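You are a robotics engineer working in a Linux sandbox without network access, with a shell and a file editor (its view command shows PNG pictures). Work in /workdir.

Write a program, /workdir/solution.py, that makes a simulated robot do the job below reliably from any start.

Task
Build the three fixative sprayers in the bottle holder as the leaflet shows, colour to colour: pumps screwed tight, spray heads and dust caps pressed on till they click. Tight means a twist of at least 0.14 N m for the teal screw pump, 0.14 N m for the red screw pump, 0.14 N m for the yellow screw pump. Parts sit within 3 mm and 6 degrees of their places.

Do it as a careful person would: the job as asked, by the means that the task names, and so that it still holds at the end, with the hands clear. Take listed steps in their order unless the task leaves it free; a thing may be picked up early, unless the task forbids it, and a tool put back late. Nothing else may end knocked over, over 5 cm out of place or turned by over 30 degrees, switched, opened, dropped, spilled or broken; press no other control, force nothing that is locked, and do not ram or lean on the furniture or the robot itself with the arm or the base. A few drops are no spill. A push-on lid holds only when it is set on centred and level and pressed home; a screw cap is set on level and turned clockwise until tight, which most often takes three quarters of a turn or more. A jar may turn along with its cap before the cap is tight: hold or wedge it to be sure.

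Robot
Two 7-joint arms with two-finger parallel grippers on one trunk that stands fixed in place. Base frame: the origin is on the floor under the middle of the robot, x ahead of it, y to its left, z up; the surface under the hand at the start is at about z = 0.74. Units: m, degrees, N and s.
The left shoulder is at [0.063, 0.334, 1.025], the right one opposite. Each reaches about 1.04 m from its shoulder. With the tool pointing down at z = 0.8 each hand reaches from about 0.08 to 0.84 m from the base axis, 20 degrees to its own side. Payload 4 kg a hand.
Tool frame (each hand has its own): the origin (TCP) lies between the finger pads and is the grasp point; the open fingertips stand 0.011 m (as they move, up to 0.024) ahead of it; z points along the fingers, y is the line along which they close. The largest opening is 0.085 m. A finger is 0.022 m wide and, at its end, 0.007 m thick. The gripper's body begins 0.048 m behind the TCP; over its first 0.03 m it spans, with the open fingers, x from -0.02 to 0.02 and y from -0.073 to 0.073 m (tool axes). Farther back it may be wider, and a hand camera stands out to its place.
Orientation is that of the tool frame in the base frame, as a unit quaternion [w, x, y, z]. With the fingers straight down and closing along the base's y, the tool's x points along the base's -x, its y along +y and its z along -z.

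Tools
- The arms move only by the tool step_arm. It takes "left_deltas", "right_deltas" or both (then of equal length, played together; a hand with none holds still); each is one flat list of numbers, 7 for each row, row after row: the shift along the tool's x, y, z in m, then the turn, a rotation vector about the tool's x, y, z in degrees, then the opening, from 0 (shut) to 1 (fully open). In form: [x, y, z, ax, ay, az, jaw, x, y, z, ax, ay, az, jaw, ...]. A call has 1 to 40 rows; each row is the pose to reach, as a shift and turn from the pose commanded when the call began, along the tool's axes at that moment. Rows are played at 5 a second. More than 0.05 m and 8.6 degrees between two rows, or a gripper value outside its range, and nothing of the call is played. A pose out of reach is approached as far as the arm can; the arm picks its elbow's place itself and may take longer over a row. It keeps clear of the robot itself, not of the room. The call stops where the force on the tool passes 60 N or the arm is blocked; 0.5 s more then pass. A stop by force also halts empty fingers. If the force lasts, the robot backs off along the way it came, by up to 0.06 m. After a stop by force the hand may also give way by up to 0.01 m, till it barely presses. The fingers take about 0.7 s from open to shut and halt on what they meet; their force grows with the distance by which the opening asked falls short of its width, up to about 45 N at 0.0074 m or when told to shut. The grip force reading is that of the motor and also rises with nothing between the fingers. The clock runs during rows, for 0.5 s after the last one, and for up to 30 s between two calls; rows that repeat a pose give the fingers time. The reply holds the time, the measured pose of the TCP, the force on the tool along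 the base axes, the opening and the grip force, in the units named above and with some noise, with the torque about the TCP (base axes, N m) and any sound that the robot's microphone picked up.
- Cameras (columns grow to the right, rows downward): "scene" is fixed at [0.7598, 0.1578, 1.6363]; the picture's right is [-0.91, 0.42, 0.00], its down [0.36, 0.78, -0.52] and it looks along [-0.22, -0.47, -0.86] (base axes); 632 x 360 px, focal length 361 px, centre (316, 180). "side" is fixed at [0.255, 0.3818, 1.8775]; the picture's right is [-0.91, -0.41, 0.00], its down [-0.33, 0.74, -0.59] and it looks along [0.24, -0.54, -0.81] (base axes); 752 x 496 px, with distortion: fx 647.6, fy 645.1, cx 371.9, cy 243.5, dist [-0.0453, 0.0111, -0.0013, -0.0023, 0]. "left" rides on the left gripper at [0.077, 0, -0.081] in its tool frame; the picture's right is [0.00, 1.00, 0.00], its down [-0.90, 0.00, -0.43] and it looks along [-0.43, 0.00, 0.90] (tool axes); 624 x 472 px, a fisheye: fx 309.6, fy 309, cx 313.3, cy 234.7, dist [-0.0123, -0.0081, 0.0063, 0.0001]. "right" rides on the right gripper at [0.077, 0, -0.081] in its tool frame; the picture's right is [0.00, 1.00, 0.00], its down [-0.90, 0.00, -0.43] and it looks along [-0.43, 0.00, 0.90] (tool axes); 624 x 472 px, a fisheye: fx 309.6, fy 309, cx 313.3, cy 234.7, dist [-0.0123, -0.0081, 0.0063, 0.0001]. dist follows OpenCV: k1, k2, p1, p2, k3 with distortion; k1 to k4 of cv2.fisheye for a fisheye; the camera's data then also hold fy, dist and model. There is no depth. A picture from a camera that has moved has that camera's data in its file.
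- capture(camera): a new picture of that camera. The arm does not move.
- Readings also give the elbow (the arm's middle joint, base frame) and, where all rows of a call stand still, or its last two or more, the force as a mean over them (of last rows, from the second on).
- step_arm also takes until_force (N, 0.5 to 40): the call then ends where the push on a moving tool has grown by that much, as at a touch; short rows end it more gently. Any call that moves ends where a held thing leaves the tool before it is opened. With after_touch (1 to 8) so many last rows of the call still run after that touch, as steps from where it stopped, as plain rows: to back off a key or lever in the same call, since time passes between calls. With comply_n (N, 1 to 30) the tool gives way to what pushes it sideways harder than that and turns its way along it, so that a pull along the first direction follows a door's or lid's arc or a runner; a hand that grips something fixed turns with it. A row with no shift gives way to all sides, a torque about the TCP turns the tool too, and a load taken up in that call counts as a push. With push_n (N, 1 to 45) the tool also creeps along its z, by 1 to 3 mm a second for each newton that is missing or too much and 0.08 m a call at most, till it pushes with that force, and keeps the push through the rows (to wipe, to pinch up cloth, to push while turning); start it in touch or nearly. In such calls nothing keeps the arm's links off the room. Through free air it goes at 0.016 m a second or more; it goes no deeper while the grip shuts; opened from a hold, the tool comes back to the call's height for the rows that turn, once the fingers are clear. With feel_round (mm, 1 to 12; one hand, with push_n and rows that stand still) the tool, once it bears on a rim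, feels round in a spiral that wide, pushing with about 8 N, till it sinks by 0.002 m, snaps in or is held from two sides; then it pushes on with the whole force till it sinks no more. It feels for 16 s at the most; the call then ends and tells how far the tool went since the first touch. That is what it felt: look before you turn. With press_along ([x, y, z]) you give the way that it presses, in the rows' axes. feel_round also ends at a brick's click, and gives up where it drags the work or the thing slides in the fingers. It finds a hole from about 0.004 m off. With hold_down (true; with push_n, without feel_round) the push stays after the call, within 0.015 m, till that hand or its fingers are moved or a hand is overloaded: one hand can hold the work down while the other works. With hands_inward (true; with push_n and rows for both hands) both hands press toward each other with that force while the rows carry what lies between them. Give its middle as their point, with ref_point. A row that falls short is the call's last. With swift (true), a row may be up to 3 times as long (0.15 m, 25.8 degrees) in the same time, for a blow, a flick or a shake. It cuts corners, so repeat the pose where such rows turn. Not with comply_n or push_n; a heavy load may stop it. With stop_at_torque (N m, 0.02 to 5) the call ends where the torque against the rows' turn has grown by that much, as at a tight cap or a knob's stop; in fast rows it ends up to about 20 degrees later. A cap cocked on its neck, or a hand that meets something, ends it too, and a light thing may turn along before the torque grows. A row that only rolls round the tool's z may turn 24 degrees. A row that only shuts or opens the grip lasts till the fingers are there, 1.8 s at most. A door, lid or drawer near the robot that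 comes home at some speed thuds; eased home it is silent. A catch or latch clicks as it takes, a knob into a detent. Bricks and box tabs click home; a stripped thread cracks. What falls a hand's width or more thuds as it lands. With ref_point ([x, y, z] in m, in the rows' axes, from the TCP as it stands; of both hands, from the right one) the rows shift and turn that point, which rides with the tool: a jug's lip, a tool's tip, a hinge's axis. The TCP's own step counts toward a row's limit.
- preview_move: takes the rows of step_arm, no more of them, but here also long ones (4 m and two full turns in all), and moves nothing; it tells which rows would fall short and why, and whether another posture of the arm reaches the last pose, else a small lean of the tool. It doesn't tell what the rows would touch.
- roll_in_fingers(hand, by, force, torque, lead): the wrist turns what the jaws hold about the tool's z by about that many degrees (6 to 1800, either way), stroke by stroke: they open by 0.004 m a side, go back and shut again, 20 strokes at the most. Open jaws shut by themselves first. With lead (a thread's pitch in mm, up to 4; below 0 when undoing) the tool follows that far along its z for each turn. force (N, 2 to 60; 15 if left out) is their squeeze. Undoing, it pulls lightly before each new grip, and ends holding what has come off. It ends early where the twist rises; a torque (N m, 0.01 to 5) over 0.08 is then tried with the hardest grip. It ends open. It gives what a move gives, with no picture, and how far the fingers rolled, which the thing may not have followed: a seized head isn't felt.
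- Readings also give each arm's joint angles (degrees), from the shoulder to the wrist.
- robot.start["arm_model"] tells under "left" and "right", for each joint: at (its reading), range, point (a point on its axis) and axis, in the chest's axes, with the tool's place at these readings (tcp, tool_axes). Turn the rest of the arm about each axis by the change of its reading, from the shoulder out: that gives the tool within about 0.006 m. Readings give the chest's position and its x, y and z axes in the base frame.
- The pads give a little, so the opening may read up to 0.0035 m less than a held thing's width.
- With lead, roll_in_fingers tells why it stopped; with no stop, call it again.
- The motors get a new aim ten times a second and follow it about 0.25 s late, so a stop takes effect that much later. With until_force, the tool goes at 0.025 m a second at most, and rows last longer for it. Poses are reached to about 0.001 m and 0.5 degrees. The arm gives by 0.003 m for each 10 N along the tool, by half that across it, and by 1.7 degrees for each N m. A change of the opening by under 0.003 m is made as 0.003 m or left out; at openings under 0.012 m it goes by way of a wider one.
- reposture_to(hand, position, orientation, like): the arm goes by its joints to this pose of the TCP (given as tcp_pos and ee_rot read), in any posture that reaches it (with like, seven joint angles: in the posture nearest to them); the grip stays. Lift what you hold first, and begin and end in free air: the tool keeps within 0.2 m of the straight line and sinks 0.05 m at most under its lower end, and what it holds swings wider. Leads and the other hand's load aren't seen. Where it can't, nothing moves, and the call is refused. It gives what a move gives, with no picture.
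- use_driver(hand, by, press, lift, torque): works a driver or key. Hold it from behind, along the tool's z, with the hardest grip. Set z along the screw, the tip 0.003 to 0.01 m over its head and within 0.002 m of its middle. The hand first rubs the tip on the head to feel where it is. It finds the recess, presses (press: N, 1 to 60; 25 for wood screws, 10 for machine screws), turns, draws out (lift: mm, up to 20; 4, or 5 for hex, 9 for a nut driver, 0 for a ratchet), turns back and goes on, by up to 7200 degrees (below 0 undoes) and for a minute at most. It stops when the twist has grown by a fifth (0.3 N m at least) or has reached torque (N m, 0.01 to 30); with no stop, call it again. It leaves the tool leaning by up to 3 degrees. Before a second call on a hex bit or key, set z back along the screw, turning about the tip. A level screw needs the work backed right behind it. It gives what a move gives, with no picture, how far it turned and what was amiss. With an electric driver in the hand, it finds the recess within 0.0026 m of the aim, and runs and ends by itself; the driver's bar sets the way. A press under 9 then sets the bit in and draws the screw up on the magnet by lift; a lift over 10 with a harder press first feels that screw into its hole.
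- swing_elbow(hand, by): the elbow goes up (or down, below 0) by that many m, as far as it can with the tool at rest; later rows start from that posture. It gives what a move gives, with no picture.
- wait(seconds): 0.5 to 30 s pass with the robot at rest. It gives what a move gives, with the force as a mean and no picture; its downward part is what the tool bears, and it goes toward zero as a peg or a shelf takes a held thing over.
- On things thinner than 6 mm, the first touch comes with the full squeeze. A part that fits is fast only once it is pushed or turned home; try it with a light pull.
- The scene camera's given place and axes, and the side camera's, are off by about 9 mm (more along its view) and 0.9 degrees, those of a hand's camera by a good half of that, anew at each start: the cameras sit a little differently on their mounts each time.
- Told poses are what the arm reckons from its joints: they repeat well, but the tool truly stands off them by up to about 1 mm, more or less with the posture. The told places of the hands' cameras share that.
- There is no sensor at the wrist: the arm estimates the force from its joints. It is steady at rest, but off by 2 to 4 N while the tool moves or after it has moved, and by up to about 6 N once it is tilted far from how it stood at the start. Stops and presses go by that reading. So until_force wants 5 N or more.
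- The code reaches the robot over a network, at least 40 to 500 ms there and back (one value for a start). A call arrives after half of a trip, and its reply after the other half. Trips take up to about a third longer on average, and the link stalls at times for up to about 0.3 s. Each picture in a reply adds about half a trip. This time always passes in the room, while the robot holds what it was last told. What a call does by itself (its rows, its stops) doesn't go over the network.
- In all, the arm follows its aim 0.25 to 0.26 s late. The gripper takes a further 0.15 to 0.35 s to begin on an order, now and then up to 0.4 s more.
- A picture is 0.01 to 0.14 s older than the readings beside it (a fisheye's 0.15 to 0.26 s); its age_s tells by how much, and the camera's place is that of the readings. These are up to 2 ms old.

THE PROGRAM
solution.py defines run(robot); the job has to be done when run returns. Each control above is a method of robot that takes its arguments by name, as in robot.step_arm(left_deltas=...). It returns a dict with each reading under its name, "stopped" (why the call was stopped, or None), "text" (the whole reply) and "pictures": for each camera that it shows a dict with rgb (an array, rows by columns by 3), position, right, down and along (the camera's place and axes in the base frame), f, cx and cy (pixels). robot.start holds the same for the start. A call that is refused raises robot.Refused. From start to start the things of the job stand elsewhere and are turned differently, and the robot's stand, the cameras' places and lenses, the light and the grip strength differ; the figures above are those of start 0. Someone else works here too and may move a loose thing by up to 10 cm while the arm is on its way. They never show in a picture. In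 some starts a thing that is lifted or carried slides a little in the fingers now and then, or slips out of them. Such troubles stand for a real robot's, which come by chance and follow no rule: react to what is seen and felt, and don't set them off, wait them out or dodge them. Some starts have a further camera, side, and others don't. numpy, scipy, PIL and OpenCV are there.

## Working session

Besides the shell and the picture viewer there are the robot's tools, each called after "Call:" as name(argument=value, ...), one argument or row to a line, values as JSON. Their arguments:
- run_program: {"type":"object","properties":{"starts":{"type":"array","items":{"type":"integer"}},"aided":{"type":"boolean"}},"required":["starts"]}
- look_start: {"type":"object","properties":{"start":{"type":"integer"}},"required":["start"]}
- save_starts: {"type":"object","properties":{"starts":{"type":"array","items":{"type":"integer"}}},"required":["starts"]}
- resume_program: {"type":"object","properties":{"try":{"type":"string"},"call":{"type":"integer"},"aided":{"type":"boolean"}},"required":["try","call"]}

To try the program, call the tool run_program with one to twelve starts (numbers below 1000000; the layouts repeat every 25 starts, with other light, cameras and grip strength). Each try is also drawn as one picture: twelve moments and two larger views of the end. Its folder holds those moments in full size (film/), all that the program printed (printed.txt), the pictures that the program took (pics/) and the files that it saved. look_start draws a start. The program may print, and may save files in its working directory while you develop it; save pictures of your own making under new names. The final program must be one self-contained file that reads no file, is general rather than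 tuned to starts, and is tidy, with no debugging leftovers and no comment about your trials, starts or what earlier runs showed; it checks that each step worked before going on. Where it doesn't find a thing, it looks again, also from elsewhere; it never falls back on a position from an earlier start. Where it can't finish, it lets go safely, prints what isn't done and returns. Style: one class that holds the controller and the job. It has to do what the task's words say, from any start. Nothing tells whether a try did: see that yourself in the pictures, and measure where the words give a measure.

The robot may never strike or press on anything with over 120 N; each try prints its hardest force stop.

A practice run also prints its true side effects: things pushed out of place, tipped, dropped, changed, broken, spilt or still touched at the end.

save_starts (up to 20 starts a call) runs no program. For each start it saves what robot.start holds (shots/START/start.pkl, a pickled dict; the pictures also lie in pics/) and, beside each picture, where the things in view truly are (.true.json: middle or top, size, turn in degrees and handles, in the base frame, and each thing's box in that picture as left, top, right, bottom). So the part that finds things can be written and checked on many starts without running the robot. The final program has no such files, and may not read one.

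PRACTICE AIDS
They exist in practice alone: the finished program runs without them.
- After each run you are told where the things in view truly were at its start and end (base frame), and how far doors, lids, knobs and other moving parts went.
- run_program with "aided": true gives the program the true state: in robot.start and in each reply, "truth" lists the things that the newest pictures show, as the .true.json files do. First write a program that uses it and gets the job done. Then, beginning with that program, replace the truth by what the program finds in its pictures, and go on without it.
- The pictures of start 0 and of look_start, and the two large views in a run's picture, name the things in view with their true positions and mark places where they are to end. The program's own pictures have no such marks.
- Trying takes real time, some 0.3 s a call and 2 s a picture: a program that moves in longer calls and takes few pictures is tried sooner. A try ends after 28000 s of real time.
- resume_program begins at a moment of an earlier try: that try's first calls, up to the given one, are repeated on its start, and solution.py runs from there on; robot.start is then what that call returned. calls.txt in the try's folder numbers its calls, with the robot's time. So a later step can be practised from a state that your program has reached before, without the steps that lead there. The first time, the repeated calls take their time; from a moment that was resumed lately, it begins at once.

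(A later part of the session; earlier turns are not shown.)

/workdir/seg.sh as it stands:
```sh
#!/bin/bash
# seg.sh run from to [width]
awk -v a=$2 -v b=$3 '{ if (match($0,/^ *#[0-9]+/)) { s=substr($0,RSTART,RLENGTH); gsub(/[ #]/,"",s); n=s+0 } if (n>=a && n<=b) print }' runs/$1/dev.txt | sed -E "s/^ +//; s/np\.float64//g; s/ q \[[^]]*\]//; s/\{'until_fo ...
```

```bash
cd /workdir && cat src/e_move.py src/f_plan.py
```

```text
    # ------------------------------------------------------------------ moving

    def pose(self, hand='right'):
        w, x, y, z = self.state[hand + '_ee_rot']
        return np.array(self.state[hand + '_tcp_pos']), Rotation.from_quat([x, y, z, w]).as_matrix()

    def width(self):
        return self.state['right_width']

    def push(self):
        """The upward force on the working hand."""
        return self.state['right_wrist_force'][2]

    def twist(self):
        """The torque on the working hand about the vertical."""
        return self.state['right_torque'][2]

    def step(self, rows, hand='right', **options):
        """Plays rows of shifts and turns; True if nothing stopped them."""
        jaw = np.clip(self.opening / FULL_OPENING, 0, 1)
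        rows = np.column_stack([rows, np.full(len(rows), jaw)])
        self.state = self.robot.step_arm(**{hand + '_deltas': rows.ravel().tolist()}, **options)
        self.clicked |= 'snap' in self.state['text']
        return self.state['stopped'] is None

    def grip(self, opening):
        self.opening = opening
        self.step(np.zeros((4, 6)))

    def rows_to(self, places, turns, hand='right'):
        place, turn = self.pose(hand)
        return np.hstack([(places - place) @ turn, Rotation.from_matrix(turn.T @ turns).as_rotvec(degrees=True)])

    def arrived(self, place, turn, shift=0.005, angle=3.0, hand='right'):
        row = self.rows_to(place, turn, hand)
        return np.linalg.norm(row[:3]) < shift and np.linalg.norm(row[3:]) < angle

    def follow(self, places, turns, hand='right', **options):
        """Follows a path; True if the hand got to its end."""
        while len(places):
            rows = self.rows_to(places[:39], turns[:39], hand)
            jumps = np.linalg.norm(np.diff(rows[:, 3:], axis=0), axis=1) > 8.5
            ends = np.append(jumps | (np.linalg.norm(rows[1:, 3:], axis=1) > 160), True)
            count = ends.argmax() + 1
            if not self.step(rows[[*range(count), count - 1]], hand, **options):
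                return False
            if not self.arrived(places[count - 1], turns[count - 1], 0.012, 3.0, hand):
                return False
            places, turns = places[count:], turns[count:]
        return True

    @staticmethod
    def line(start, end, long_way=False, stride=0.035):
        """Poses along a straight line, with the hand's lean and its yaw each changing evenly."""
        leans, yaws = [], []
        for _, turn in (start, end):
            leans.append(unit(np.cross(-UP, turn[:, 2])) * angle_between(-UP, turn[:, 2]))
            level = Rotation.from_rotvec(-leans[-1], degrees=True).as_matrix() @ turn @ DOWN
            yaws.append(np.degrees(np.arctan2(level[1, 0], level[0, 0])))
        lean, yaw, shift = leans[1] - leans[0], (yaws[1] - yaws[0] + 180) % 360 - 180, end[0] - start[0]
        yaw -= long_way * np.copysign(360, yaw)
        count = int(max(np.linalg.norm(shift) / stride, np.hypot(yaw, 1.4 * np.linalg.norm(lean)) / 7)) + 1
        shares = np.arange(1, count + 1)[:, None] / count
        turns = Rotation.from_rotvec(leans[0] + shares * lean, degrees=True).as_matrix()
        return start[0] + shares * shift, turns @ about(2, yaws[0] + shares[:, 0] * yaw) @ DOWN

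    def move(self, place, turn=None, stride=0.02, **options):
        """A short straight move."""
        start = self.pose()
        return self.follow(*self.line(start, (place, start[1] if turn is None else turn), stride=stride), **options)

    def ease_to(self, place, turn, force=8):
        """A slow move that ends at a touch; a halt shortly before the end takes out the arm's error."""
        way = place - self.pose()[0]
        stops = [place - 0.007 * unit(way)] * bool(np.linalg.norm(way) > 0.014) + [place]
        return all(self.move(stop, turn, stride=0.005, until_force=force) for stop in stops)

    def joints(self, places, turns):
        """The working arm's joint angles with the elbow up, and how far they are from a limit or a dead point."""
        upper, fore, hand = self.links
        wrist = places - hand * turns[..., 2] - self.shoulder
        span = np.linalg.norm(wrist, axis=-1)
        bend = np.arccos(np.clip((span ** 2 - upper ** 2 - fore ** 2) / (2 * upper * fore), -1, 1))
        pitch = np.arccos(wrist[..., 2] / span) - np.arctan2(fore * np.sin(bend), upper + fore * np.cos(bend))
        heading = np.arctan2(wrist[..., 1], wrist[..., 0])
        forearm = about(2, np.degrees(heading)) @ about(1, np.degrees(pitch + bend))
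        local = forearm.swapaxes(-1, -2) @ turns @ about(2, 180)
        angles = np.degrees(np.stack([
            heading, pitch, 0 * bend, bend, -np.arctan2(local[..., 1, 2], local[..., 0, 2]),
            np.arccos(np.clip(local[..., 2, 2], -1, 1)), -np.arctan2(local[..., 2, 1], -local[..., 2, 0])], axis=-1))
        slack = np.minimum(angles - self.joint_ranges[:, 0], self.joint_ranges[:, 1] - angles).min(axis=-1)
        return angles, np.minimum(slack, np.minimum(angles[..., 5], angles[..., 3] - 10))

    def clearance(self, places, turns, width, solids, held=None):
        """For each pose, the least gap between the hand, with what it holds, and the solids or the table."""
        centres, radii = self.hand_spheres(width)
        if held:
            centres, radii = (np.concatenate(pair) for pair in zip((centres, radii), self.part_spheres(held)))
        points = places[..., None, :] + centres @ turns.swapaxes(-1, -2)
        over_table = points[..., 2] - self.table + 0.02 * (centres[:, 2] > -0.02)
        return (np.minimum(self.distance(points, solids), over_table) - radii).min(axis=-1)

    def within_reach(self, place, turn, height):
        """A pose raised to a height, and drawn in as far as the arm's length asks."""
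        place = np.array([*place[:2], max(place[2], height)])
        wrist = place - self.links[2] * turn[:, 2] - self.shoulder
        room = np.sqrt(max(0.01, (0.97 * self.links[:2].sum()) ** 2 - wrist[2] ** 2))
        place[:2] -= unit(wrist[:2]) * max(0.0, np.linalg.norm(wrist[:2]) - room)
        return place, turn

    def route(self, goal):
        """The lowest path to a pose that keeps the hand off all things and the joints off their limits."""
        start, solids, width = self.pose(), self.solids(), max(self.width(), self.opening)
        ends = np.array([start[0], goal[0]]), np.array([start[1], goal[1]])
        gap = min(0.02, self.clearance(*ends, width, solids, self.held).min() - 0.002)
        slack = min(5.0, self.joints(*ends)[1].min() - 1)
        heights = [0.0, *(self.table + np.array([0.2, 0.27, 0.34]))]
        routes = [[start, self.within_reach(*start, z), self.within_reach(*goal, z), goal] for z in heights]
        middle = (self.shoulder + [0.48, 0.0, 0.03], about(2, 180) @ DOWN)
        routes += [[*stops[:2], middle, *stops[2:]] for stops in routes[2:]]
        for stops in routes:
            legs = []
            for leg in zip(stops, stops[1:]):
                for long_way in (False, True):
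                    places, turns = self.line(*leg, long_way)
                    angles, slacks = self.joints(np.vstack([leg[0][0], places]), np.array([leg[0][1], *turns]))
                    if (slacks.min() > slack and np.abs(np.diff(angles, axis=0)).max() < 45
                            and self.clearance(places, turns, width, solids, self.held).min() > gap):
                        legs.append((places, turns))
                        break
            if len(legs) == len(stops) - 1:
                return tuple(np.concatenate(column) for column in zip(*legs))
        return None

    def travel(self, place, turn):
        """Goes to a pose in free air; True if the hand got there."""
        if self.arrived(place, turn, 0.002, 1.0):
            return True
        path = self.route((place, turn))
        if path and self.follow(*path) and self.arrived(place, turn):
            return True
        if self.held and not self.still_held():
            return False
        above = self.within_reach(place, turn, self.table + 0.36)
        self.move(*self.within_reach(*self.pose(), self.table + 0.36))
        x, y, z, w = Rotation.from_matrix(turn).as_quat().tolist()
        try:
            self.state = self.robot.reposture_to(hand='right', position=above[0].tolist(), orientation=[w, x, y, z],
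                                                 like=self.joints(*above)[0].tolist())
        except self.robot.Refused:
            return False
        path = self.route((place, turn))
        return bool(path) and self.follow(*path) and self.arrived(place, turn)

    def park_other_arm(self):
        """Swings the left hand out to its own side, clear of the work and of the pictures."""
        place, turn = self.pose('left')
        shoulder = self.shoulder * [1, -1, 1]
        heading = np.degrees(np.arctan2(*(place - shoulder)[1::-1]))
        parked = shoulder + [0.34, 0.03, 0.045], about(2, 5 - heading) @ turn
        if not self.follow(*self.line((place, turn), parked), hand='left'):
            raise RuntimeError('the left arm could not be moved out of the way')

    def roll(self, degrees, per_row=24, **options):
        """Turns the hand about its own axis; clockwise as seen from the wrist."""
        angles = np.linspace(0, degrees, int(np.ceil(abs(degrees) / per_row)) + 1)[1:]
        return self.step(angles[:, None] * [0, 0, 0, 0, 0, 1], **options)

    def back_away(self, length=0.08):
        """Leaves a place by the roomiest of a few straight ways."""
        (place, turn), solids = self.pose(), self.solids()
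        ways = [UP, -turn[:, 2], unit(UP - turn[:, 2])]
        if self.held:
            lengthwise = turn @ self.held.axes[:, 2]
            ways += [unit(sign * lengthwise * [1, 1, 0] + rise * UP) for sign in (1, -1) for rise in (0.4, 1)]
        passed = place + np.linspace(0.1, 1, 10)[:, None] * length * np.array(ways)[:, None]
        hand, load = (self.clearance(passed, turn, self.width(), solids, held) for held in (None, self.held))
        score = 5 * np.minimum(hand.min(axis=1), 0.006) + np.minimum(load, 0.015).mean(axis=1)
        score += 0.002 * np.array(ways)[:, 2] + 0.01 * np.minimum(self.joints(passed, turn)[1].min(axis=1), 3)
        return self.move(passed[score.argmax(), -1], stride=0.012)

    def bear_down(self, force, until_click=False, lowest=-np.inf):
        """Presses straight down in steps, holding the hand on its line while the arm gives."""
        (start, turn), idle, asked = self.pose(), self.push(), np.zeros(3)
        for _ in range(30):
            place, missing = self.pose()[0], force - (self.push() - idle)
            if missing < 1.5 or place[2] < lowest or (until_click and self.clicked):
                break
            ahead, down = asked - (place - start), min(0.002 if until_click else 0.004, 0.0006 * missing)
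            shift = np.array([*(start - place + down * ahead / max(-ahead[2], 0.004))[:2], -down])
            asked += shift
            if not self.step([self.rows_to(place + shift, turn)] * 2):
                break
        self.strain = SimpleNamespace(ahead=asked - (self.pose()[0] - start), idle=idle, force=self.push() - idle)

    def ease_off(self):
        """Takes back the push of `bear_down`, as far as it is still there."""
        (place, turn), strain = self.pose(), self.strain
        if self.push() - strain.idle > max(3.0, 0.4 * strain.force):
            self.step(np.linspace(0, 1, 5)[1:, None] * self.rows_to(place - strain.ahead, turn))

    # ------------------------------------------------------------------ planning

    @staticmethod
    def part_spheres(part):
        """Spheres along a part's axis that fill it: centres and radii."""
        heights, radii = np.array([(height, radius) for low, high, radius, _ in part.profile
                                   for height in np.arange(low + min(radius, high - low) / 2, high, 0.008)]).T
        return part.centre + heights[:, None] * part.axes[:, 2], radii

    @staticmethod
    def carried(part, place, turn):
        """A part that is given in a frame, as seen from outside that frame."""
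        moved = copy(part)
        moved.centre, moved.axes = place + turn @ part.centre, turn @ part.axes
        return moved

    def in_tool(self, part, place, turn):
        return self.carried(part, -place @ turn, turn.T)

    def lack_of_height(self, places, turns, width):
        """By how much poses have to be raised to keep the fingertips off the table."""
        tips = places[..., 2] + self.finger_reach(width) * turns[..., 2, 2]
        corners = tips - 0.011 * np.abs(turns[..., 2, 0]) - (width / 2 + 0.011) * np.abs(turns[..., 2, 1])
        return np.maximum(0, self.table + 0.003 - corners)

    def best_pose(self, places, turns, ways, width, solids, merit):
        """The best of several poses at which the hand opens or shuts on a width, or None if none will do.

        `ways` holds, per pose, the shifts from it that the hand has to pass on its way in and out.
        """
        passed, lean = places[:, None] + ways, angle_between(turns[..., 2], -UP)
        angles, slack = self.joints(passed, turns[:, None])
        slack = slack.min(axis=1)
        merit = merit + 2 * ramp(slack, 5, 30) - lean / 60 - np.abs(angles[:, 0, 6]) / 400
        usable = np.flatnonzero((slack > 5) & (lean < 72) & np.isfinite(merit))
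        gaps = self.clearance(places[usable], turns[usable], width + 0.007, solids)
        rough = (merit[usable] + 5 * np.sqrt(ramp(gaps, 0, 0.016)))[gaps > 0.001]
        usable, best = usable[gaps > 0.001][np.argsort(-rough)[:25]], None
        for opening, worth in ((max(width + 0.018, 0.02), 1.0), (max(width + 0.007, 0.0125), 0.0)):
            gaps = self.clearance(passed[usable], turns[usable, None], opening, solids).min(axis=1)
            for index, gap, score in zip(usable, gaps, merit[usable] + worth + 5 * np.sqrt(ramp(gaps, 0, 0.016))):
                if gap > 0.001 and (best is None or score > best.score):
                    best = SimpleNamespace(place=places[index], turn=turns[index], width=width, opening=opening,
                                           score=score, gap=gap)
        return best

    def best_grasp(self, part, tilt, hold):
        """The best way to take a part by a hold, with a given angle between the hand and the part's axis."""
        anchor, width, depth = hold
        spins, across = about(2, np.arange(0, 360, 7.5)), hold in HOLDS[part.kind]
        turns = np.concatenate([part.axes @ spins @ about(int(across), signed) @ DOWN for signed in {tilt, -tilt}])
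        turns = turns[turns[:, 2, 2] < -0.3]
        small = part.kind in SMALL
        asides = 0.004 * (np.arange(-3, 4) if small else np.arange(-1, 2))
        turns, aside = np.tile(turns, (len(asides), 1, 1)), np.repeat(asides, len(turns))
        # A small part is taken with the lower corner of leaning fingers.
        along_pad = aside - 0.009 * turns[:, 2, 0] * small
        places = (part.centre + anchor * part.axes[:, 2] - along_pad[:, None] * turns[..., 0]
                  - (self.finger_reach(width) - depth) * turns[..., 2])
        lack = self.lack_of_height(places, turns, width)
        places, solids = places + lack[:, None] * UP, self.solids(without=[part], near=part.centre)
        ways = -np.linspace(0, self.standoff(part), 5)[:, None] * turns[:, None, :, 2]
        eyes = places + ways[:, -1] + turns @ CAMERA_IN_TOOL
        sight = part.centre + np.linspace(0.15, 1, 12)[:, None] * (eyes[:, None] - part.centre)
        merit = -3.0 * (self.distance(sight, solids, 0.01).min(axis=1) < 0.006)
        merit -= 2 * ramp(angle_between(eyes - part.centre, UP), 35, 65) + 200 * np.abs(aside)
        merit -= 3 * np.abs(turns[:, 2, 1]) + 0.7 * (HOLDS[part.kind].index(hold) ** 0.5 if across else 1)
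        for key, missed in self.misses:
            if key == (part.kind, part.colour):
                merit -= 3 * ramp(np.sum(turns * missed, axis=(1, 2)), 2.2, 2.9)
        merit[(lack > (0.5 * depth if across else depth + 0.003)) | (np.abs(along_pad) > 0.0085)] = -np.inf
        solids += [solid for solid in self.part_solids(part) if 2 * solid[2][0] > width + 0.002]
        return self.best_pose(places, turns, ways, width, solids, merit)

    @staticmethod
    def standoff(part):
        """How far back along the fingers the hand waits and looks before it takes a part."""
        return 0.08 if part.kind == 'bottle' else 0.06

    def best_placing(self, held, width, targets):
        """The best way to bring a part that is held (given in the tool's frame) to one of some poses."""
        placings = []
        for target in targets:
            turns = target.axes @ about(2, np.arange(0, 360, 15)) @ frame_along(held.axes[:, 2]).T
            turns = turns[np.abs(turns[:, 2, 1]) < 0.15]
            places = target.centre - turns @ held.centre
            lack, shares = self.lack_of_height(places, turns, width), np.linspace(0, 1, 4)[:, None]
            ways = np.concatenate([shares * (HOVER[held.kind] * UP + 0 * places[:, None]),
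                                   -shares * self.standoff(held) * turns[:, None, :, 2]], axis=1)
            own = [self.parts.get((held.kind, held.colour))]
            own += [self.sprayers.get(held.colour)] * bool(target.centre[2] > self.table + 0.1)
            placing = self.best_pose(places + lack[:, None] * UP, turns, ways, width,
                                     self.solids(without=own, near=target.centre),
                                     np.where(lack > 0.012, -np.inf, -200 * lack))
            if placing:
                placing.target = target
                placings.append(placing)
        return max(placings, key=lambda placing: placing.score, default=None)

    def rests(self, part):
        """Poses on the open table for a part, in groups: upright, lying, upside down."""
        points = np.dstack([self.grid, np.full(self.grid.shape[:2], self.table + 0.02)])[::5, ::5].reshape(-1, 3)
        points = points[((points[:, :2] > self.region[0]) & (points[:, :2] < self.region[1])).all(axis=1)]
        solids = self.solids(without=[self.parts.get((part.kind, part.colour))])
        reach = np.linalg.norm((points - self.shoulder)[:, :2], axis=1)
        score = self.distance(points, solids, 0.085) - 0.3 * np.maximum(0, np.abs(reach - 0.54) - 0.07)
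        score -= 0.05 * np.linalg.norm(points - self.holder.centre, axis=1)
        upright, lying, inverted = [], [], []
        for _ in range(2):
            floor = points[score.argmax()] - 0.02 * UP
            score[np.linalg.norm(points - floor, axis=1) < 0.1] = -np.inf
            inward = unit((self.shoulder - floor) * [1, 1, 0])
            for axis in about(2, [-90, -45, 0, 45, 90]) @ inward:
                lying.append(self.part(part.kind, part.colour, floor + HOLDS[part.kind][0][1] / 2 * UP, axis))
            if part.kind != 'pump':
                upright.append(self.part(part.kind, part.colour, floor - part.profile[0][0] * UP, UP))
            if part.kind in SMALL:
                inverted.append(self.part(part.kind, part.colour, floor + part.profile[-1][1] * UP, -UP))
        return [[rest for rest in group if self.distance(self.part_spheres(rest)[0], solids).min() > 0.03]
                for group in (upright, lying, inverted)]

    def plan(self, part, to_sprayer=True):
        """A grasp that takes a part straight into its sprayer; failing that, one that gives it a better rest."""
        kind, grasps, options = part.kind, {}, []
        fitting = [(tilt, HOLDS[kind][:1]) for tilt in (FITTING_TILTS[kind] if part.axes[2, 2] > 0.99 else LEANING_TILTS)]
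        any_way = [(tilt, HOLDS[kind]) for tilt in TILTS] + [(90, END_TO_END.get(kind, ()))]
        stages = [(fitting, [self.seat(kind, part.colour)] if to_sprayer else [])]
        stages += [(any_way, targets) for targets in self.rests(part)]
        for stage, (choices, targets) in enumerate(stages):
            for tilt, holds in choices if targets else ():
                for hold in holds:
                    if (tilt, hold) not in grasps:
                        grasps[tilt, hold] = self.best_grasp(part, tilt, hold)
                grasp = max(filter(None, (grasps[tilt, hold] for hold in holds)), key=lambda g: g.score, default=None)
                placing = grasp and self.best_placing(self.in_tool(part, grasp.place, grasp.turn), grasp.width, targets)
                if placing:
                    options.append((grasp.score + 0.3 * placing.score - 3 * stage, stage == 0, grasp))
            if any(grasp.gap > 0.005 for *_, grasp in options):
                break
        if not options:
            return None
        _, direct, grasp = max(options, key=lambda option: option[0])
        grasp.direct = direct
        return grasp
```

```bash
cd /workdir && ./seg.sh 025_start7 392 475 260 | cut -c1-260 | head -150
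```

```text
#392 PIC 56
top pump1 m 0.93 rise 0.3 socket off [ 0.7 0.2 50.8] b[ 650 -289 804]t0 p[ 650 -289 823]t0
<inspect True 
<fit_part True 
>fit_part pump 2
>plan pump2 [ 0.794 -0.3726 0.7536] ax [-0.26 0.96 0.01] m 0.92 | err [-0.9 -1.3 0.3] tilt 90/88
<plan pose [ 0.7905 -0.3674 0.7712] z [ 0.2 -0.29 -0.94] x [ 0.21 -0.92 0.33] w 0.029 open 0.047 gap 0.016 True 
>take
#393 step 25 835.4 [0.7452 -0.3274 0.9405] F [-1.6 0.0 1.0] Tz -0.03 w 0.0473 ['hardest press of base trunk or arm so far: 65 N' 'stops so far: 1']
#394 step 11 838.2 [0.7791 -0.35 0.8279] F [-1.6 -0.7 2.4] Tz 0.12 w 0.0473 ['hardest press of base trunk or arm so far: 65 N' 'stops so far: 1']
#395 PIC 57
>confirm pump2 [ 0.794 -0.3726 0.7536] ax [-0.26 0.96 0.01] m 0.92 | err [-0.9 -1.3 0.3] tilt 90/88 .
<confirm pump2 [ 0.7937 -0.3725 0.7535] ax [-0.28 0.96 0.04] m 0.94 | err [-0.7 -1. -0.6] tilt 88/88 
#396 step 12 uf8 841.2 [0.7884 -0.3653 0.7776] F [-1.1 -0.5 2.9] Tz 0.21 w 0.0473 ['hardest press of base trunk or arm so far: 65 N' 'stops so far: 1']
#397 step 3 uf8 842.4 [0.7907 -0.3684 0.7712] F [0.0 -1.3 2.3] Tz 0.19 w 0.0473 ['hardest press of base trunk or arm so far: 65 N' 'stops so far: 1']
#398 step 4 844.2 [0.7907 -0.3683 0.7714] F [0.0 -1.3 2.5] Tz 0.19 w 0.0288 ['hardest press of base trunk or arm so far: 65 N' 'stops so far: 1']
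#399 step 4 845.5 [0.7907 -0.368 0.7779] F [0.0 -1.6 3.8] Tz 0.02 w 0.0288 ['hardest press of base trunk or arm so far: 65 N' 'stops so far: 1']
#400 step 8 847.7 [0.7904 -0.3683 0.8572] F [0.7 -1.7 1.4] Tz 0.07 w 0.0288 ['hardest press of base trunk or arm so far: 65 N' 'stops so far: 1']
<take True 
>insert
#401 step 26 853.5 [0.6369 -0.3885 0.9735] F [1.0 -2.4 2.0] Tz 0.45 w 0.0288 ['hardest press of base trunk or arm so far: 65 N' 'stops so far: 1']
#402 PIC 58
EXPECT [-0.0009 0. 0.0186] [-0.939 -0. -0.343] pump2 [ 0.6494 -0.376 0.9679] ax [0. 0. 1.] m 0.94 | err [-0.6 -0. 0.1] tilt 0/0
>measure_hold .
<measure_hold True [-0.0005 -0.0001 0.0185] [-0.939 0.002 -0.343] pump2 [ 0.6494 -0.3762 0.9676] ax [0. 0. 1.] m 0.94 | err [-0.6 -0.2 -0.2] tilt 0/0
>lower_in [ 0.6357 -0.3882 0.8646] . [ 0.6357 -0.3882 0.9616]
#403 step 2 854.6 [0.6358 -0.3885 0.962] F [1.4 -1.4 1.6] Tz 0.51 w 0.0288 ['hardest press of base trunk or arm so far: 65 N' 'stops so far: 1']
#404 step 23 uf6 859.6 [0.6362 -0.3888 0.8654] F [0.8 -2.7 2.1] Tz 0.58 w 0.0288 stopped in row 23 force
<lower_in True 
#405 step 4 861.4 [0.6363 -0.3888 0.8654] F [0.8 -2.8 1.8] Tz 0.58 w 0.0467 ['hardest press of base trunk or arm so far: 65 N' 'stops so far: 1']
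#406 step 7 863.4 [0.596 -0.4287 0.8865] F [1.9 -2.4 1.8] Tz 0.4 w 0.0467 ['hardest press of base trunk or arm so far: 65 N' 'stops so far: 1']
<insert True 
>inspect pump 2
#407 step 25 869.5 [0.6088 -0.3693 0.9211] F [0.5 -1.1 2.3] Tz 0.16 w 0.0848 ['hardest press of base trunk or arm so far: 65 N' 'stops so far: 1']
#408 step 20 874.1 [0.6179 -0.3234 0.9475] F [-2.1 -0.8 3.0] Tz 0.21 w 0.0848 ['hardest press of base trunk or arm so far: 65 N' 'stops so far: 1']
#409 PIC 59
top pump2 m 0.93 rise 6.5 socket off [-0.9 -0.7 57. ] b[ 649 -376 804]t0 p[ 649 -376 829]t0
<inspect False 
>screw 2
#410 step 11 877.6 [0.6488 -0.377 0.927] F [0.6 -1.4 2.1] Tz 0.1 w 0.0352 ['hardest press of base trunk or arm so far: 65 N' 'stops so far: 1']
#411 step 7 uf8 879.5 [0.6488 -0.3766 0.8991] F [-0.5 -0.2 3.2] Tz 0.1 w 0.0352 ['hardest press of base trunk or arm so far: 65 N' 'stops so far: 1']
#412 step 3 uf8 880.7 [0.6485 -0.3752 0.8922] F [1.3 -2.0 2.1] Tz 0.02 w 0.0352 ['hardest press of base trunk or arm so far: 65 N' 'stops so far: 1']
#413 step 4 882.6 [0.6484 -0.3753 0.8932] F [0.2 -2.6 4.7] Tz 0.02 w 0.0195 ['hardest press of base trunk or arm so far: 65 N' 'stops so far: 1']
>stroke 12 0.0
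>bear_down 12
#414 step 2 883.6 [0.6487 -0.3751 0.8931] F [-0.1 -2.2 9.4] Tz 0.04 w 0.0195 ['hardest press of base trunk or arm so far: 65 N' 'stops so far: 1']
#415 step 2 884.6 [0.649 -0.3748 0.8928] F [1.9 -1.3 15.0] Tz 0.06 w 0.0195 ['hardest press of base trunk or arm so far: 65 N' 'stops so far: 1']
#416 step 2 885.5 [0.6489 -0.375 0.8928] F [2.7 -1.1 17.2] Tz 0.02 w 0.0195 ['hardest press of base trunk or arm so far: 65 N' 'stops so far: 1']
<bear_down None 
#417 step 6 pn12 891.1 [0.6492 -0.3762 0.8914] F [1.7 -1.1 11.2] Tz 0.21 w 0.0195 ['hardest press of base trunk or arm so far: 65 N' 'stops so far: 1']
#418 step 6 pn12 895.4 [0.6489 -0.3763 0.8903] F [1.6 -0.9 10.2] Tz 0.09 w 0.0195 ['hardest press of base trunk or arm so far: 65 N' 'stops so far: 1']
#419 step 4 897.5 [0.6496 -0.3753 0.8924] F [-0.8 -1.3 2.8] Tz 0.05 w 0.0195 ['hardest press of base trunk or arm so far: 65 N' 'stops so far: 1']
<stroke 0.15 
#420 step 4 899.3 [0.6497 -0.3752 0.8936] F [-0.7 -1.3 2.4] Tz 0.06 w 0.0355 ['hardest press of base trunk or arm so far: 65 N' 'stops so far: 1']
#421 step 2 900.2 [0.648 -0.3765 0.8966] F [1.1 -0.3 1.5] Tz -0.1 w 0.0355 ['hardest press of base trunk or arm so far: 65 N' 'stops so far: 1']
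#422 step 6 903.0 [0.6481 -0.3768 0.8963] F [0.8 -0.5 2.4] Tz 0.04 w 0.0355 ['hardest press of base trunk or arm so far: 65 N' 'stops so far: 1']
#423 step 6 906.0 [0.6485 -0.3764 0.8967] F [1.7 -1.9 2.8] Tz 0.07 w 0.0355 ['hardest press of base trunk or arm so far: 65 N' 'stops so far: 1']
#424 step 3 uf8 907.1 [0.6483 -0.3763 0.8911] F [0.6 -1.2 1.7] Tz 0.08 w 0.0352 ['hardest press of base trunk or arm so far: 65 N' 'stops so far: 1']
#425 step 4 909.1 [0.6483 -0.3763 0.8912] F [0.6 -1.2 1.9] Tz 0.07 w 0.0195 ['hardest press of base trunk or arm so far: 65 N' 'stops so far: 1']
>stroke 12 0.0
>bear_down 12
#426 step 2 910.1 [0.6486 -0.3761 0.8912] F [0.3 -0.9 7.9] Tz 0.06 w 0.0195 ['hardest press of base trunk or arm so far: 65 N' 'stops so far: 1']
#427 step 2 911.0 [0.6487 -0.3759 0.8911] F [0.2 -0.7 13.9] Tz 0.05 w 0.0195 ['hardest press of base trunk or arm so far: 65 N' 'stops so far: 1']
<bear_down None 
#428 step 6 pn12 916.5 [0.6496 -0.3756 0.8899] F [1.2 -0.5 11.1] Tz 0.25 w 0.0195 ['hardest press of base trunk or arm so far: 65 N' 'stops so far: 1']
#429 step 6 pn12 920.8 [0.6497 -0.3762 0.8885] F [1.5 -0.3 11.7] Tz 0.05 w 0.0195 ['hardest press of base trunk or arm so far: 65 N' 'stops so far: 1']
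#430 step 4 922.2 [0.649 -0.3761 0.8887] F [0.1 -1.8 3.0] Tz -0.08 w 0.0195 ['hardest press of base trunk or arm so far: 65 N' 'stops so far: 1']
<stroke 0.15 
#431 step 4 924.0 [0.649 -0.3762 0.8886] F [-0.2 -1.5 2.7] Tz -0.07 w 0.0352 ['hardest press of base trunk or arm so far: 65 N' 'stops so far: 1']
#432 step 2 925.6 [0.6487 -0.3759 0.8935] F [0.4 -0.4 2.0] Tz -0.06 w 0.0352 ['hardest press of base trunk or arm so far: 65 N' 'stops so far: 1']
#433 step 6 928.4 [0.6489 -0.3761 0.8942] F [0.3 -1.5 2.1] Tz 0.09 w 0.0352 ['hardest press of base trunk or arm so far: 65 N' 'stops so far: 1']
#434 step 6 931.5 [0.6487 -0.3759 0.8934] F [0.1 -0.3 2.0] Tz 0.07 w 0.0352 ['hardest press of base trunk or arm so far: 65 N' 'stops so far: 1']
#435 step 2 uf8 932.4 [0.6489 -0.3759 0.889] F [-0.6 -1.9 1.4] Tz 0.13 w 0.0352 ['hardest press of base trunk or arm so far: 65 N' 'stops so far: 1']
#436 step 4 934.4 [0.6489 -0.3759 0.889] F [-0.5 -2.0 1.4] Tz 0.11 w 0.0195 ['hardest press of base trunk or arm so far: 65 N' 'stops so far: 1']
>stroke 12 0.0
>bear_down 12
#437 step 2 935.4 [0.649 -0.3758 0.889] F [-1.6 -2.0 7.5] Tz 0.11 w 0.0195 ['hardest press of base trunk or arm so far: 65 N' 'stops so far: 1']
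#438 step 2 936.3 [0.649 -0.3758 0.889] F [-0.5 -1.5 11.7] Tz 0.11 w 0.0195 ['hardest press of base trunk or arm so far: 65 N' 'stops so far: 1']
#439 step 2 937.3 [0.649 -0.3758 0.889] F [-0.4 -1.5 12.8] Tz 0.11 w 0.0195 ['hardest press of base trunk or arm so far: 65 N' 'stops so far: 1']
<bear_down None 
#440 step 6 pn12 941.5 [0.6495 -0.3753 0.888] F [-0.8 -1.4 10.4] Tz -0.03 w 0.0195 ['hardest press of base trunk or arm so far: 65 N' 'stops so far: 1']
#441 step 6 pn12 948.3 [0.6504 -0.3755 0.8877] F [0.7 -0.6 11.6] Tz 0.33 w 0.0195 ['hardest press of base trunk or arm so far: 65 N' 'stops so far: 1']
#442 step 4 950.4 [0.6492 -0.3759 0.89] F [0.2 -0.2 2.2] Tz 0.17 w 0.0195 ['hardest press of base trunk or arm so far: 65 N' 'stops so far: 1']
<stroke 0.15000000000000002 
#443 step 4 952.9 [0.6492 -0.3759 0.89] F [0.1 -0.1 2.3] Tz 0.18 w 0.0348 ['hardest press of base trunk or arm so far: 65 N' 'stops so far: 1']
#444 step 2 953.9 [0.6481 -0.3768 0.8945] F [0.4 -1.8 2.3] Tz 0.18 w 0.0348 ['hardest press of base trunk or arm so far: 65 N' 'stops so far: 1']
#445 step 6 956.7 [0.6483 -0.3771 0.8945] F [0.2 -1.1 1.2] Tz 0.13 w 0.0348 ['hardest press of base trunk or arm so far: 65 N' 'stops so far: 1']
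#446 step 6 959.9 [0.6483 -0.3763 0.8944] F [0.3 -0.2 2.1] Tz -0.04 w 0.0348 ['hardest press of base trunk or arm so far: 65 N' 'stops so far: 1']
#447 step 2 uf8 960.8 [0.6487 -0.376 0.8901] F [-0.4 -1.1 2.4] Tz 0.11 w 0.0348 ['hardest press of base trunk or arm so far: 65 N' 'stops so far: 1']
#448 step 4 962.8 [0.6494 -0.3756 0.894] F [0.8 -0.5 7.1] Tz -0.03 w 0.0107 ['hardest press of base trunk or arm so far: 65 N' 'stops so far: 1']
#449 step 4 964.9 [0.6495 -0.3756 0.8941] F [-0.3 -2.0 1.4] Tz -0.03 w 0.0352 ['hardest press of base trunk or arm so far: 65 N' 'stops so far: 1']
#450 step 4 966.3 [0.648 -0.3768 0.9328] F [-0.2 -1.7 2.1] Tz 0.04 w 0.0348 ['hardest press of base trunk or arm so far: 65 N' 'stops so far: 1']
<screw False 
>inspect pump 2
#451 step 11 969.9 [0.6167 -0.3238 0.9483] F [-0.6 -1.6 2.7] Tz 0.09 w 0.0853 ['hardest press of base trunk or arm so far: 65 N' 'stops so far: 1']
#452 PIC 60
top pump2 m 0.94 rise 1.0 socket off [-1.5 0.3 51.5] b[ 649 -375 804]t0 p[ 649 -375 823]t0
<inspect True 
<fit_part False 
>fit_part pump 2
>inspect pump 2
#453 PIC 61
top pump2 m 0.96 rise 0.4 socket off [-1.1 -0.3 50.9] b[ 649 -375 804]t0 p[ 649 -375 823]t0
<inspect True 
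>screw 2
#454 step 11 973.5 [0.6492 -0.3767 0.9255] F [-0.2 -2.6 1.8] Tz 0.07 w 0.0352 ['hardest press of base trunk or arm so far: 65 N' 'stops so far: 1']
#455 step 7 uf8 975.5 [0.6492 -0.3759 0.8994] F [1.1 -1.3 3.3] Tz 0.09 w 0.0352 ['hardest press of base trunk or arm so far: 65 N' 'stops so far: 1']
#456 step 3 uf8 976.6 [0.6487 -0.3761 0.8929] F [0.8 -2.0 3.1] Tz 0.1 w 0.0352 ['hardest press of base trunk or arm so far: 65 N' 'stops so far: 1']
#457 step 4 978.6 [0.6488 -0.3763 0.8937] F [0.9 -2.0 5.0] Tz 0.09 w 0.0112 ['hardest press of base trunk or arm so far: 65 N' 'stops so far: 1']
#458 step 4 980.3 [0.6486 -0.3764 0.893] F [0.5 -1.2 3.0] Tz 0.09 w 0.0352 ['hardest press of base trunk or arm so far: 65 N' 'stops so far: 1']
#459 step 4 981.7 [0.6482 -0.3761 0.9363] F [1.3 -0.4 2.0] Tz 0.14 w 0.0352 ['hardest press of base trunk or arm so far: 65 N' 'stops so far: 1']
<screw False 
>inspect pump 2
#460 step 10 985.2 [0.6171 -0.3241 0.9489] F [-1.4 -2.0 1.8] Tz 0.06 w 0.0848 ['hardest press of base trunk or arm so far: 65 N' 'stops so far: 1']
#461 PIC 62
top pump2 m 0.95 rise 0.7 socket off [-0.5 -0.1 51.2] b[ 649 -375 804]t0 p[ 649 -375 823]t0
<inspect True 
<fit_part False 
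>fit_part pump 2
>inspect pump 2
#462 PIC 63
top pump2 m 0.96 rise 0.4 socket off [-0.3 -0.3 50.9] b[ 649 -375 804]t0 p[ 649 -375 823]t0
<inspect True 
>screw 2
#463 step 10 988.7 [0.6493 -0.3761 0.926] F [1.0 -2.7 1.7] Tz 0.13 w 0.0348 ['hardest press of base trunk or arm so far: 65 N' 'stops so far: 1']
#464 step 7 uf8 990.6 [0.6481 -0.3757 0.8998] F [1.4 -0.5 1.5] Tz 0.29 w 0.0348 ['hardest press of base trunk or arm so far: 65 N' 'stops so far: 1']
#465 step 3 uf8 991.8 [0.6493 -0.3767 0.8922] F [-0.3 0.2 2.3] Tz 0.18 w 0.0348 ['hardest press of base trunk or arm so far: 65 N' 'stops so far: 1']
#466 step 4 993.8 [0.6495 -0.3763 0.8938] F [1.0 -1.6 6.2] Tz 0.06 w 0.0107 ['hardest press of base trunk or arm so far: 65 N' 'stops so far: 1']
#467 step 4 995.7 [0.6495 -0.3765 0.893] F [0.2 -2.3 5.6] Tz 0.07 w 0.0348 ['hardest press of base trunk or arm so far: 65 N' 'stops so far: 1']
#468 step 4 997.1 [0.6478 -0.3762 0.936] F [0.7 -1.1 2.9] Tz -0.07 w 0.0348 ['hardest press of base trunk or arm so far: 65 N' 'stops so far: 1']
<screw False 
>inspect pump 2
#469 step 11 1001.0 [0.618 -0.3245 0.9486] F [-1.4 -0.9 2.1] Tz 0.04 w 0.0853 ['hardest press of base trunk or arm so far: 65 N' 'stops so far: 1']
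#470 PIC 64
top pump2 m 0.93 rise 0.8 socket off [-0.5 0.2 51.3] b[ 650 -375 804]t0 p[ 650 -375 823]t0
<inspect True 
<fit_part False 
>fit_part pump 2
>inspect pump 2
#471 PIC 65
top pump2 m 0.94 rise 0.5 socket off [-0.2 0. 51. ] b[ 650 -375 804]t0 p[ 650 -375 823]t0
<inspect True 
>screw 2
#472 step 10 1004.9 [0.6485 -0.3762 0.9254] F [-0.6 0.5 1.8] Tz 0.16 w 0.0355 ['hardest press of base trunk or arm so far: 65 N' 'stops so far: 1']
#473 step 7 uf8 1006.9 [0.6487 -0.3755 0.8994] F [-0.8 -0.7 2.7] Tz 0.26 w 0.0355 ['hardest press of base trunk or arm so far: 65 N' 'stops so far: 1']
#474 step 3 uf8 1008.0 [0.6494 -0.3765 0.8926] F [-0.2 -1.2 1.9] Tz 0.32 w 0.0355 ['hardest press of base trunk or arm so far: 65 N' 'stops so far: 1']
#475 step 4 1009.8 [0.6494 -0.3767 0.894] F [-0.9 -2.8 5.3] Tz 0.22 w 0.0105 ['hardest press of base trunk or arm so far: 65 N' 'stops so far: 1']
```

```bash
cd /workdir && cat src/d_find.py; grep -n "def sprayer" -A22 src/c_vision.py src/d_find.py | head -60; for r in 025_start6 025_start9; do grep -E "pn45|pn12|^>screw" runs/$r/dev.txt | cut -c1-100 | awk '{print $1,$4,$8}' | tr '\n' ';' | cut -c1-2500; echo; done
```

```text
    def views_of(self, place, views, count):
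        """The nearest pictures in which no fixture hides a place."""
        solids, ranked = self.solids(parts=False), []
        for view in views:
            line = place + np.linspace(0.04, 0.6, 30)[:, None] * (view.origin - place)
            if self.in_sight(view, self.project(view, place)) and self.distance(line, solids).min() > 0:
                ranked.append((np.linalg.norm(view.origin - place), len(ranked), view))
        return [view for *_, view in sorted(ranked)[:count]]

    def guess_part(self, kind, colour, place, views, toppled):
        """The best fitting pose of a part near a spot of its colour; `toppled` also tries odd poses."""
        yaws = about(2, np.arange(0, 360, 15))[:, :, 0]
        radius, foot = max(piece[2] for piece in PROFILES[kind]), -PROFILES[kind][0][0]
        if kind == 'pump':
            rises = (0, -0.35, -0.8, 0.35) if toppled else (0, -0.35, -0.8)
            poses = [(radius * UP, level + rise * UP) for level in yaws for rise in rises]
        elif kind == 'bottle' and toppled:
            poses = [(radius * UP + shift * level, level) for level in yaws for shift in (-0.012, 0, 0.012)]
        elif kind == 'bottle':
            poses = [(foot * UP + shift, UP) for shift in [np.zeros(3), *0.008 * yaws[::3]]]
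        else:
            poses = [(foot * UP, UP)] + [(radius * UP, level) for level in yaws[:12:2] if toppled]
        lift = max(0.0, place[2] - self.table - 0.02) if kind != 'bottle' else 0.0
        base = np.array([*place[:2], self.table + lift])
        options = [self.part(kind, colour, base + offset, axis) for offset, axis in poses]
        if len(options) > 3:
            options = options[:1] + sorted(options[1:], key=lambda part: -self.match(part, views[:3], 2.5))[:3]
        for part in options:
            sway = 0.01 if part.axes[2, 2] > 0.99 else 10
            self.fit(part, views, (0.006, 0.006, 0.002 + lift, sway, sway, sway), reaches=(8, 4, 2))
        return max(options, key=lambda part: part.match + 0.05 * part.axes[2, 2])

    def smooth(self, plan, size):
        return cv2.GaussianBlur(plan, (0, 0), size / self.cell)

    def spots(self, plan, height, spacing, floor):
        """The peaks of a plan view that lie outside all known things, strongest first."""
        points = np.dstack([self.grid, np.full(plan.shape, self.table + height)])
        plan, spots = plan * (self.distance(points, self.solids()) > 0.003), []
        while plan.max() > floor and len(spots) < 24:
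            spots.append(points[np.unravel_index(plan.argmax(), plan.shape)])
            plan[np.linalg.norm(points - spots[-1], axis=-1) < spacing] = 0
        return spots

    def find_clutter(self, views):
        """Notes long coloured things that are no part of the job, so that the hand keeps off them."""
        points = np.dstack([self.grid, np.full(self.grid.shape[:2], self.table + 0.018)])
        coloured = self.plan_view(views, self.table + 0.018)[..., :3].max(axis=-1) > 0.5
        labels, count = ndimage.label(coloured & (self.distance(points, self.solids(parts=False)) > 0.02))
        for label in range(1, count + 1):
            blob = points[labels == label]
            middle = blob.mean(axis=0)
            if np.linalg.norm(blob - middle, axis=1).max() > 0.06:
                axes = np.linalg.svd(blob - middle, full_matrices=False)[2].T
                half = np.abs((blob - middle) @ axes).max(axis=0) + [0.01, 0.005, 0.018]
                if half[1] < 0.025:
                    self.clutter.append((middle, axes, half))

    def without_known(self, view):
        """A picture in which the sprayers and the parts whose places are known are hidden."""
        view = copy(view)
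        for part in (*self.parts.values(), *self.sprayers.values()):
            centres, radii = self.part_spheres(part)
            self.cover(view, centres, 1.1 * radii)
        return view

    def find_parts(self, views, wanted, toppled=False):
        """Looks for the wanted parts (kind, colour) in several pictures and notes those that it finds."""
        for key in wanted:
            self.parts.pop(key, None)
        views, options = [self.without_known(view) for view in views], []
        low, middle, high, top = (self.plan_view(views, self.table + z, 0.5) for z in (0.012, 0.04, 0.088, 0.104))
        shoulders = self.smooth(high[..., WHITE], 0.008) - self.smooth(high[..., WHITE], 0.03)
        for colour in range(3):
            small, bands = ('cap', 'head', 'pump'), self.smooth(middle[..., colour], 0.012)
            spots = [(['bottle'], False, place) for place in self.spots(shoulders * np.sqrt(bands), 0.088, 0.03, 0.04)]
            searches = [(small, low, 0.0035, (0.012, 0.016, 0.2))]
            if toppled:
                searches += [(['bottle'], low, 0.01, (0.02, 0.03, 0.25)), (small, middle, 0.0035, (0.04, 0.016, 0.4)),
                             (small, top, 0.0035, (0.104, 0.016, 0.5))]
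            for kinds, plan, size, limits in searches:
                spots += [(kinds, toppled, place) for place in self.spots(self.smooth(plan[..., colour], size), *limits)]
            for kinds, odd, place in spots:
                near = self.views_of(place, views, 6)
                for kind in kinds:
                    settled = any(part.colour == colour and part.match > LEAST_MATCH[part.kind] + 0.25
                                  and (part.kind == kind or self.overlap(part, place, 0.006)) for part in options)
                    if (kind, colour) in wanted and near and not settled:
                        part = self.guess_part(kind, colour, place, near, odd)
                        part.match -= 0.3 * sum(other.kind == kind and np.linalg.norm(other.centre - part.centre) < 0.015
                                                for other in self.refuted)
                        options.append(part)
        for part in sorted(options, key=lambda option: -option.match):
            taken = any(self.overlap(other, part.centre, 0.003) for other in self.parts.values())
            if part.match > LEAST_MATCH[part.kind] and (part.kind, part.colour) not in self.parts and not taken:
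                self.parts[part.kind, part.colour] = part

    def overlap(self, part, place, margin):
        return self.distance(place[None], self.part_solids(part))[0] < margin

    # ------------------------------------------------------------------ room to move

    @staticmethod
    def part_solids(part):
        """A part as cylinders: (centre, axes, half sizes); a cylinder has a radius and a half length."""
        return [(part.centre + (low + high) / 2 * part.axes[:, 2], part.axes, np.array([radius, (high - low) / 2]))
                for low, high, radius, _ in part.profile]

    def solids(self, parts=True, without=(), near=None):
        """All that is known to stand on the table, as boxes and cylinders."""
        solids = [(thing.centre + thing.axes @ middle, thing.axes @ axes, np.array(half))
                  for thing in (self.holder, self.stand, self.leaflet) if thing
                  for middle, half, axes in thing.boxes]
        solids += self.clutter * parts
        for part in [*self.sprayers.values()] + [*self.parts.values()] * parts:
            if not any(part is other for other in without):
                solids += self.part_solids(part)
        return [solid for solid in solids if near is None or self.distance(near, [solid], 0.3) < 0.3]

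    @staticmethod
    def distance(points, solids, within=0.1):
        """The distance of each point from the nearest solid, up to `within`; below zero inside one."""
        flat = points.reshape(-1, 3)
        nearest = np.full(len(flat), within)
        for centre, axes, half in solids:
            local = np.abs(flat @ axes - centre @ axes)
            close = np.flatnonzero((local < half[[0, -2, -1]] + within).all(axis=1))
            local = local[close]
            if len(half) == 2:
                local = np.column_stack([np.hypot(local[:, 0], local[:, 1]), local[:, 2]])
            beyond = local - half
            gap = np.linalg.norm(np.maximum(beyond, 0), axis=1) + np.minimum(beyond.max(axis=1), 0)
            nearest[close] = np.minimum(nearest[close], gap)
        return nearest.reshape(points.shape[:-1])
src/c_vision.py:152:    def sprayer(self, kind, colour, raised=0.0):
src/c_vision.py-153-        """The outside of a sprayer whose topmost part is of the given kind."""
src/c_vision.py-154-        top, profile = self.seat(kind, colour, raised), list(PROFILES['bottle'][1:])
src/c_vision.py-155-        for upper in ORDER[1:ORDER.index(kind) + 1]:
src/c_vision.py-156-            shift = SEAT[upper] - SEAT['bottle'] + raised * (upper == kind)
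src/c_vision.py-157-            pieces = [(low + shift, high + shift, radius, surface)
src/c_vision.py-158-                      for low, high, radius, surface in PROFILES[upper] if high > 0]
src/c_vision.py-159-            profile = [(low, min(high, pieces[0][0]), radius, surface)
src/c_vision.py-160-                       for low, high, radius, surface in profile if low < pieces[0][0]] + pieces
src/c_vision.py-161-        top.profile, top.centre[2] = profile, self.holder.centre[2] + SEAT['bottle'] + raised * (kind == 'bottle')
src/c_vision.py-162-        return top
src/c_vision.py-163-
src/c_vision.py-164-    def outline(self, thing, eye):
src/c_vision.py-165-        """The edges of a thing that show from a place: points, tangents, outward directions, surfaces."""
src/c_vision.py-166-        if thing.kind not in PROFILES:
src/c_vision.py-167-            points, tangents, outward, surfaces = thing.edges
src/c_vision.py-168-            return thing.centre + points @ thing.axes.T, tangents @ thing.axes.T, outward @ thing.axes.T, surfaces
src/c_vision.py-169-        axis = thing.axes[:, 2]
src/c_vision.py-170-        height = (eye - thing.centre) @ axis
src/c_vision.py-171-        aside = eye - thing.centre - height * axis + 1e-6 * thing.axes[:, 0]
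src/c_vision.py-172-        axes = np.column_stack([unit(aside), np.cross(axis, unit(aside)), axis])
src/c_vision.py-173-        points, tangents, outward, surfaces = self.part_outline(thing, np.linalg.norm(aside), height)
src/c_vision.py-174-        return (thing.centre + points @ axes.T, tangents @ axes.T, outward @ axes.T,
```

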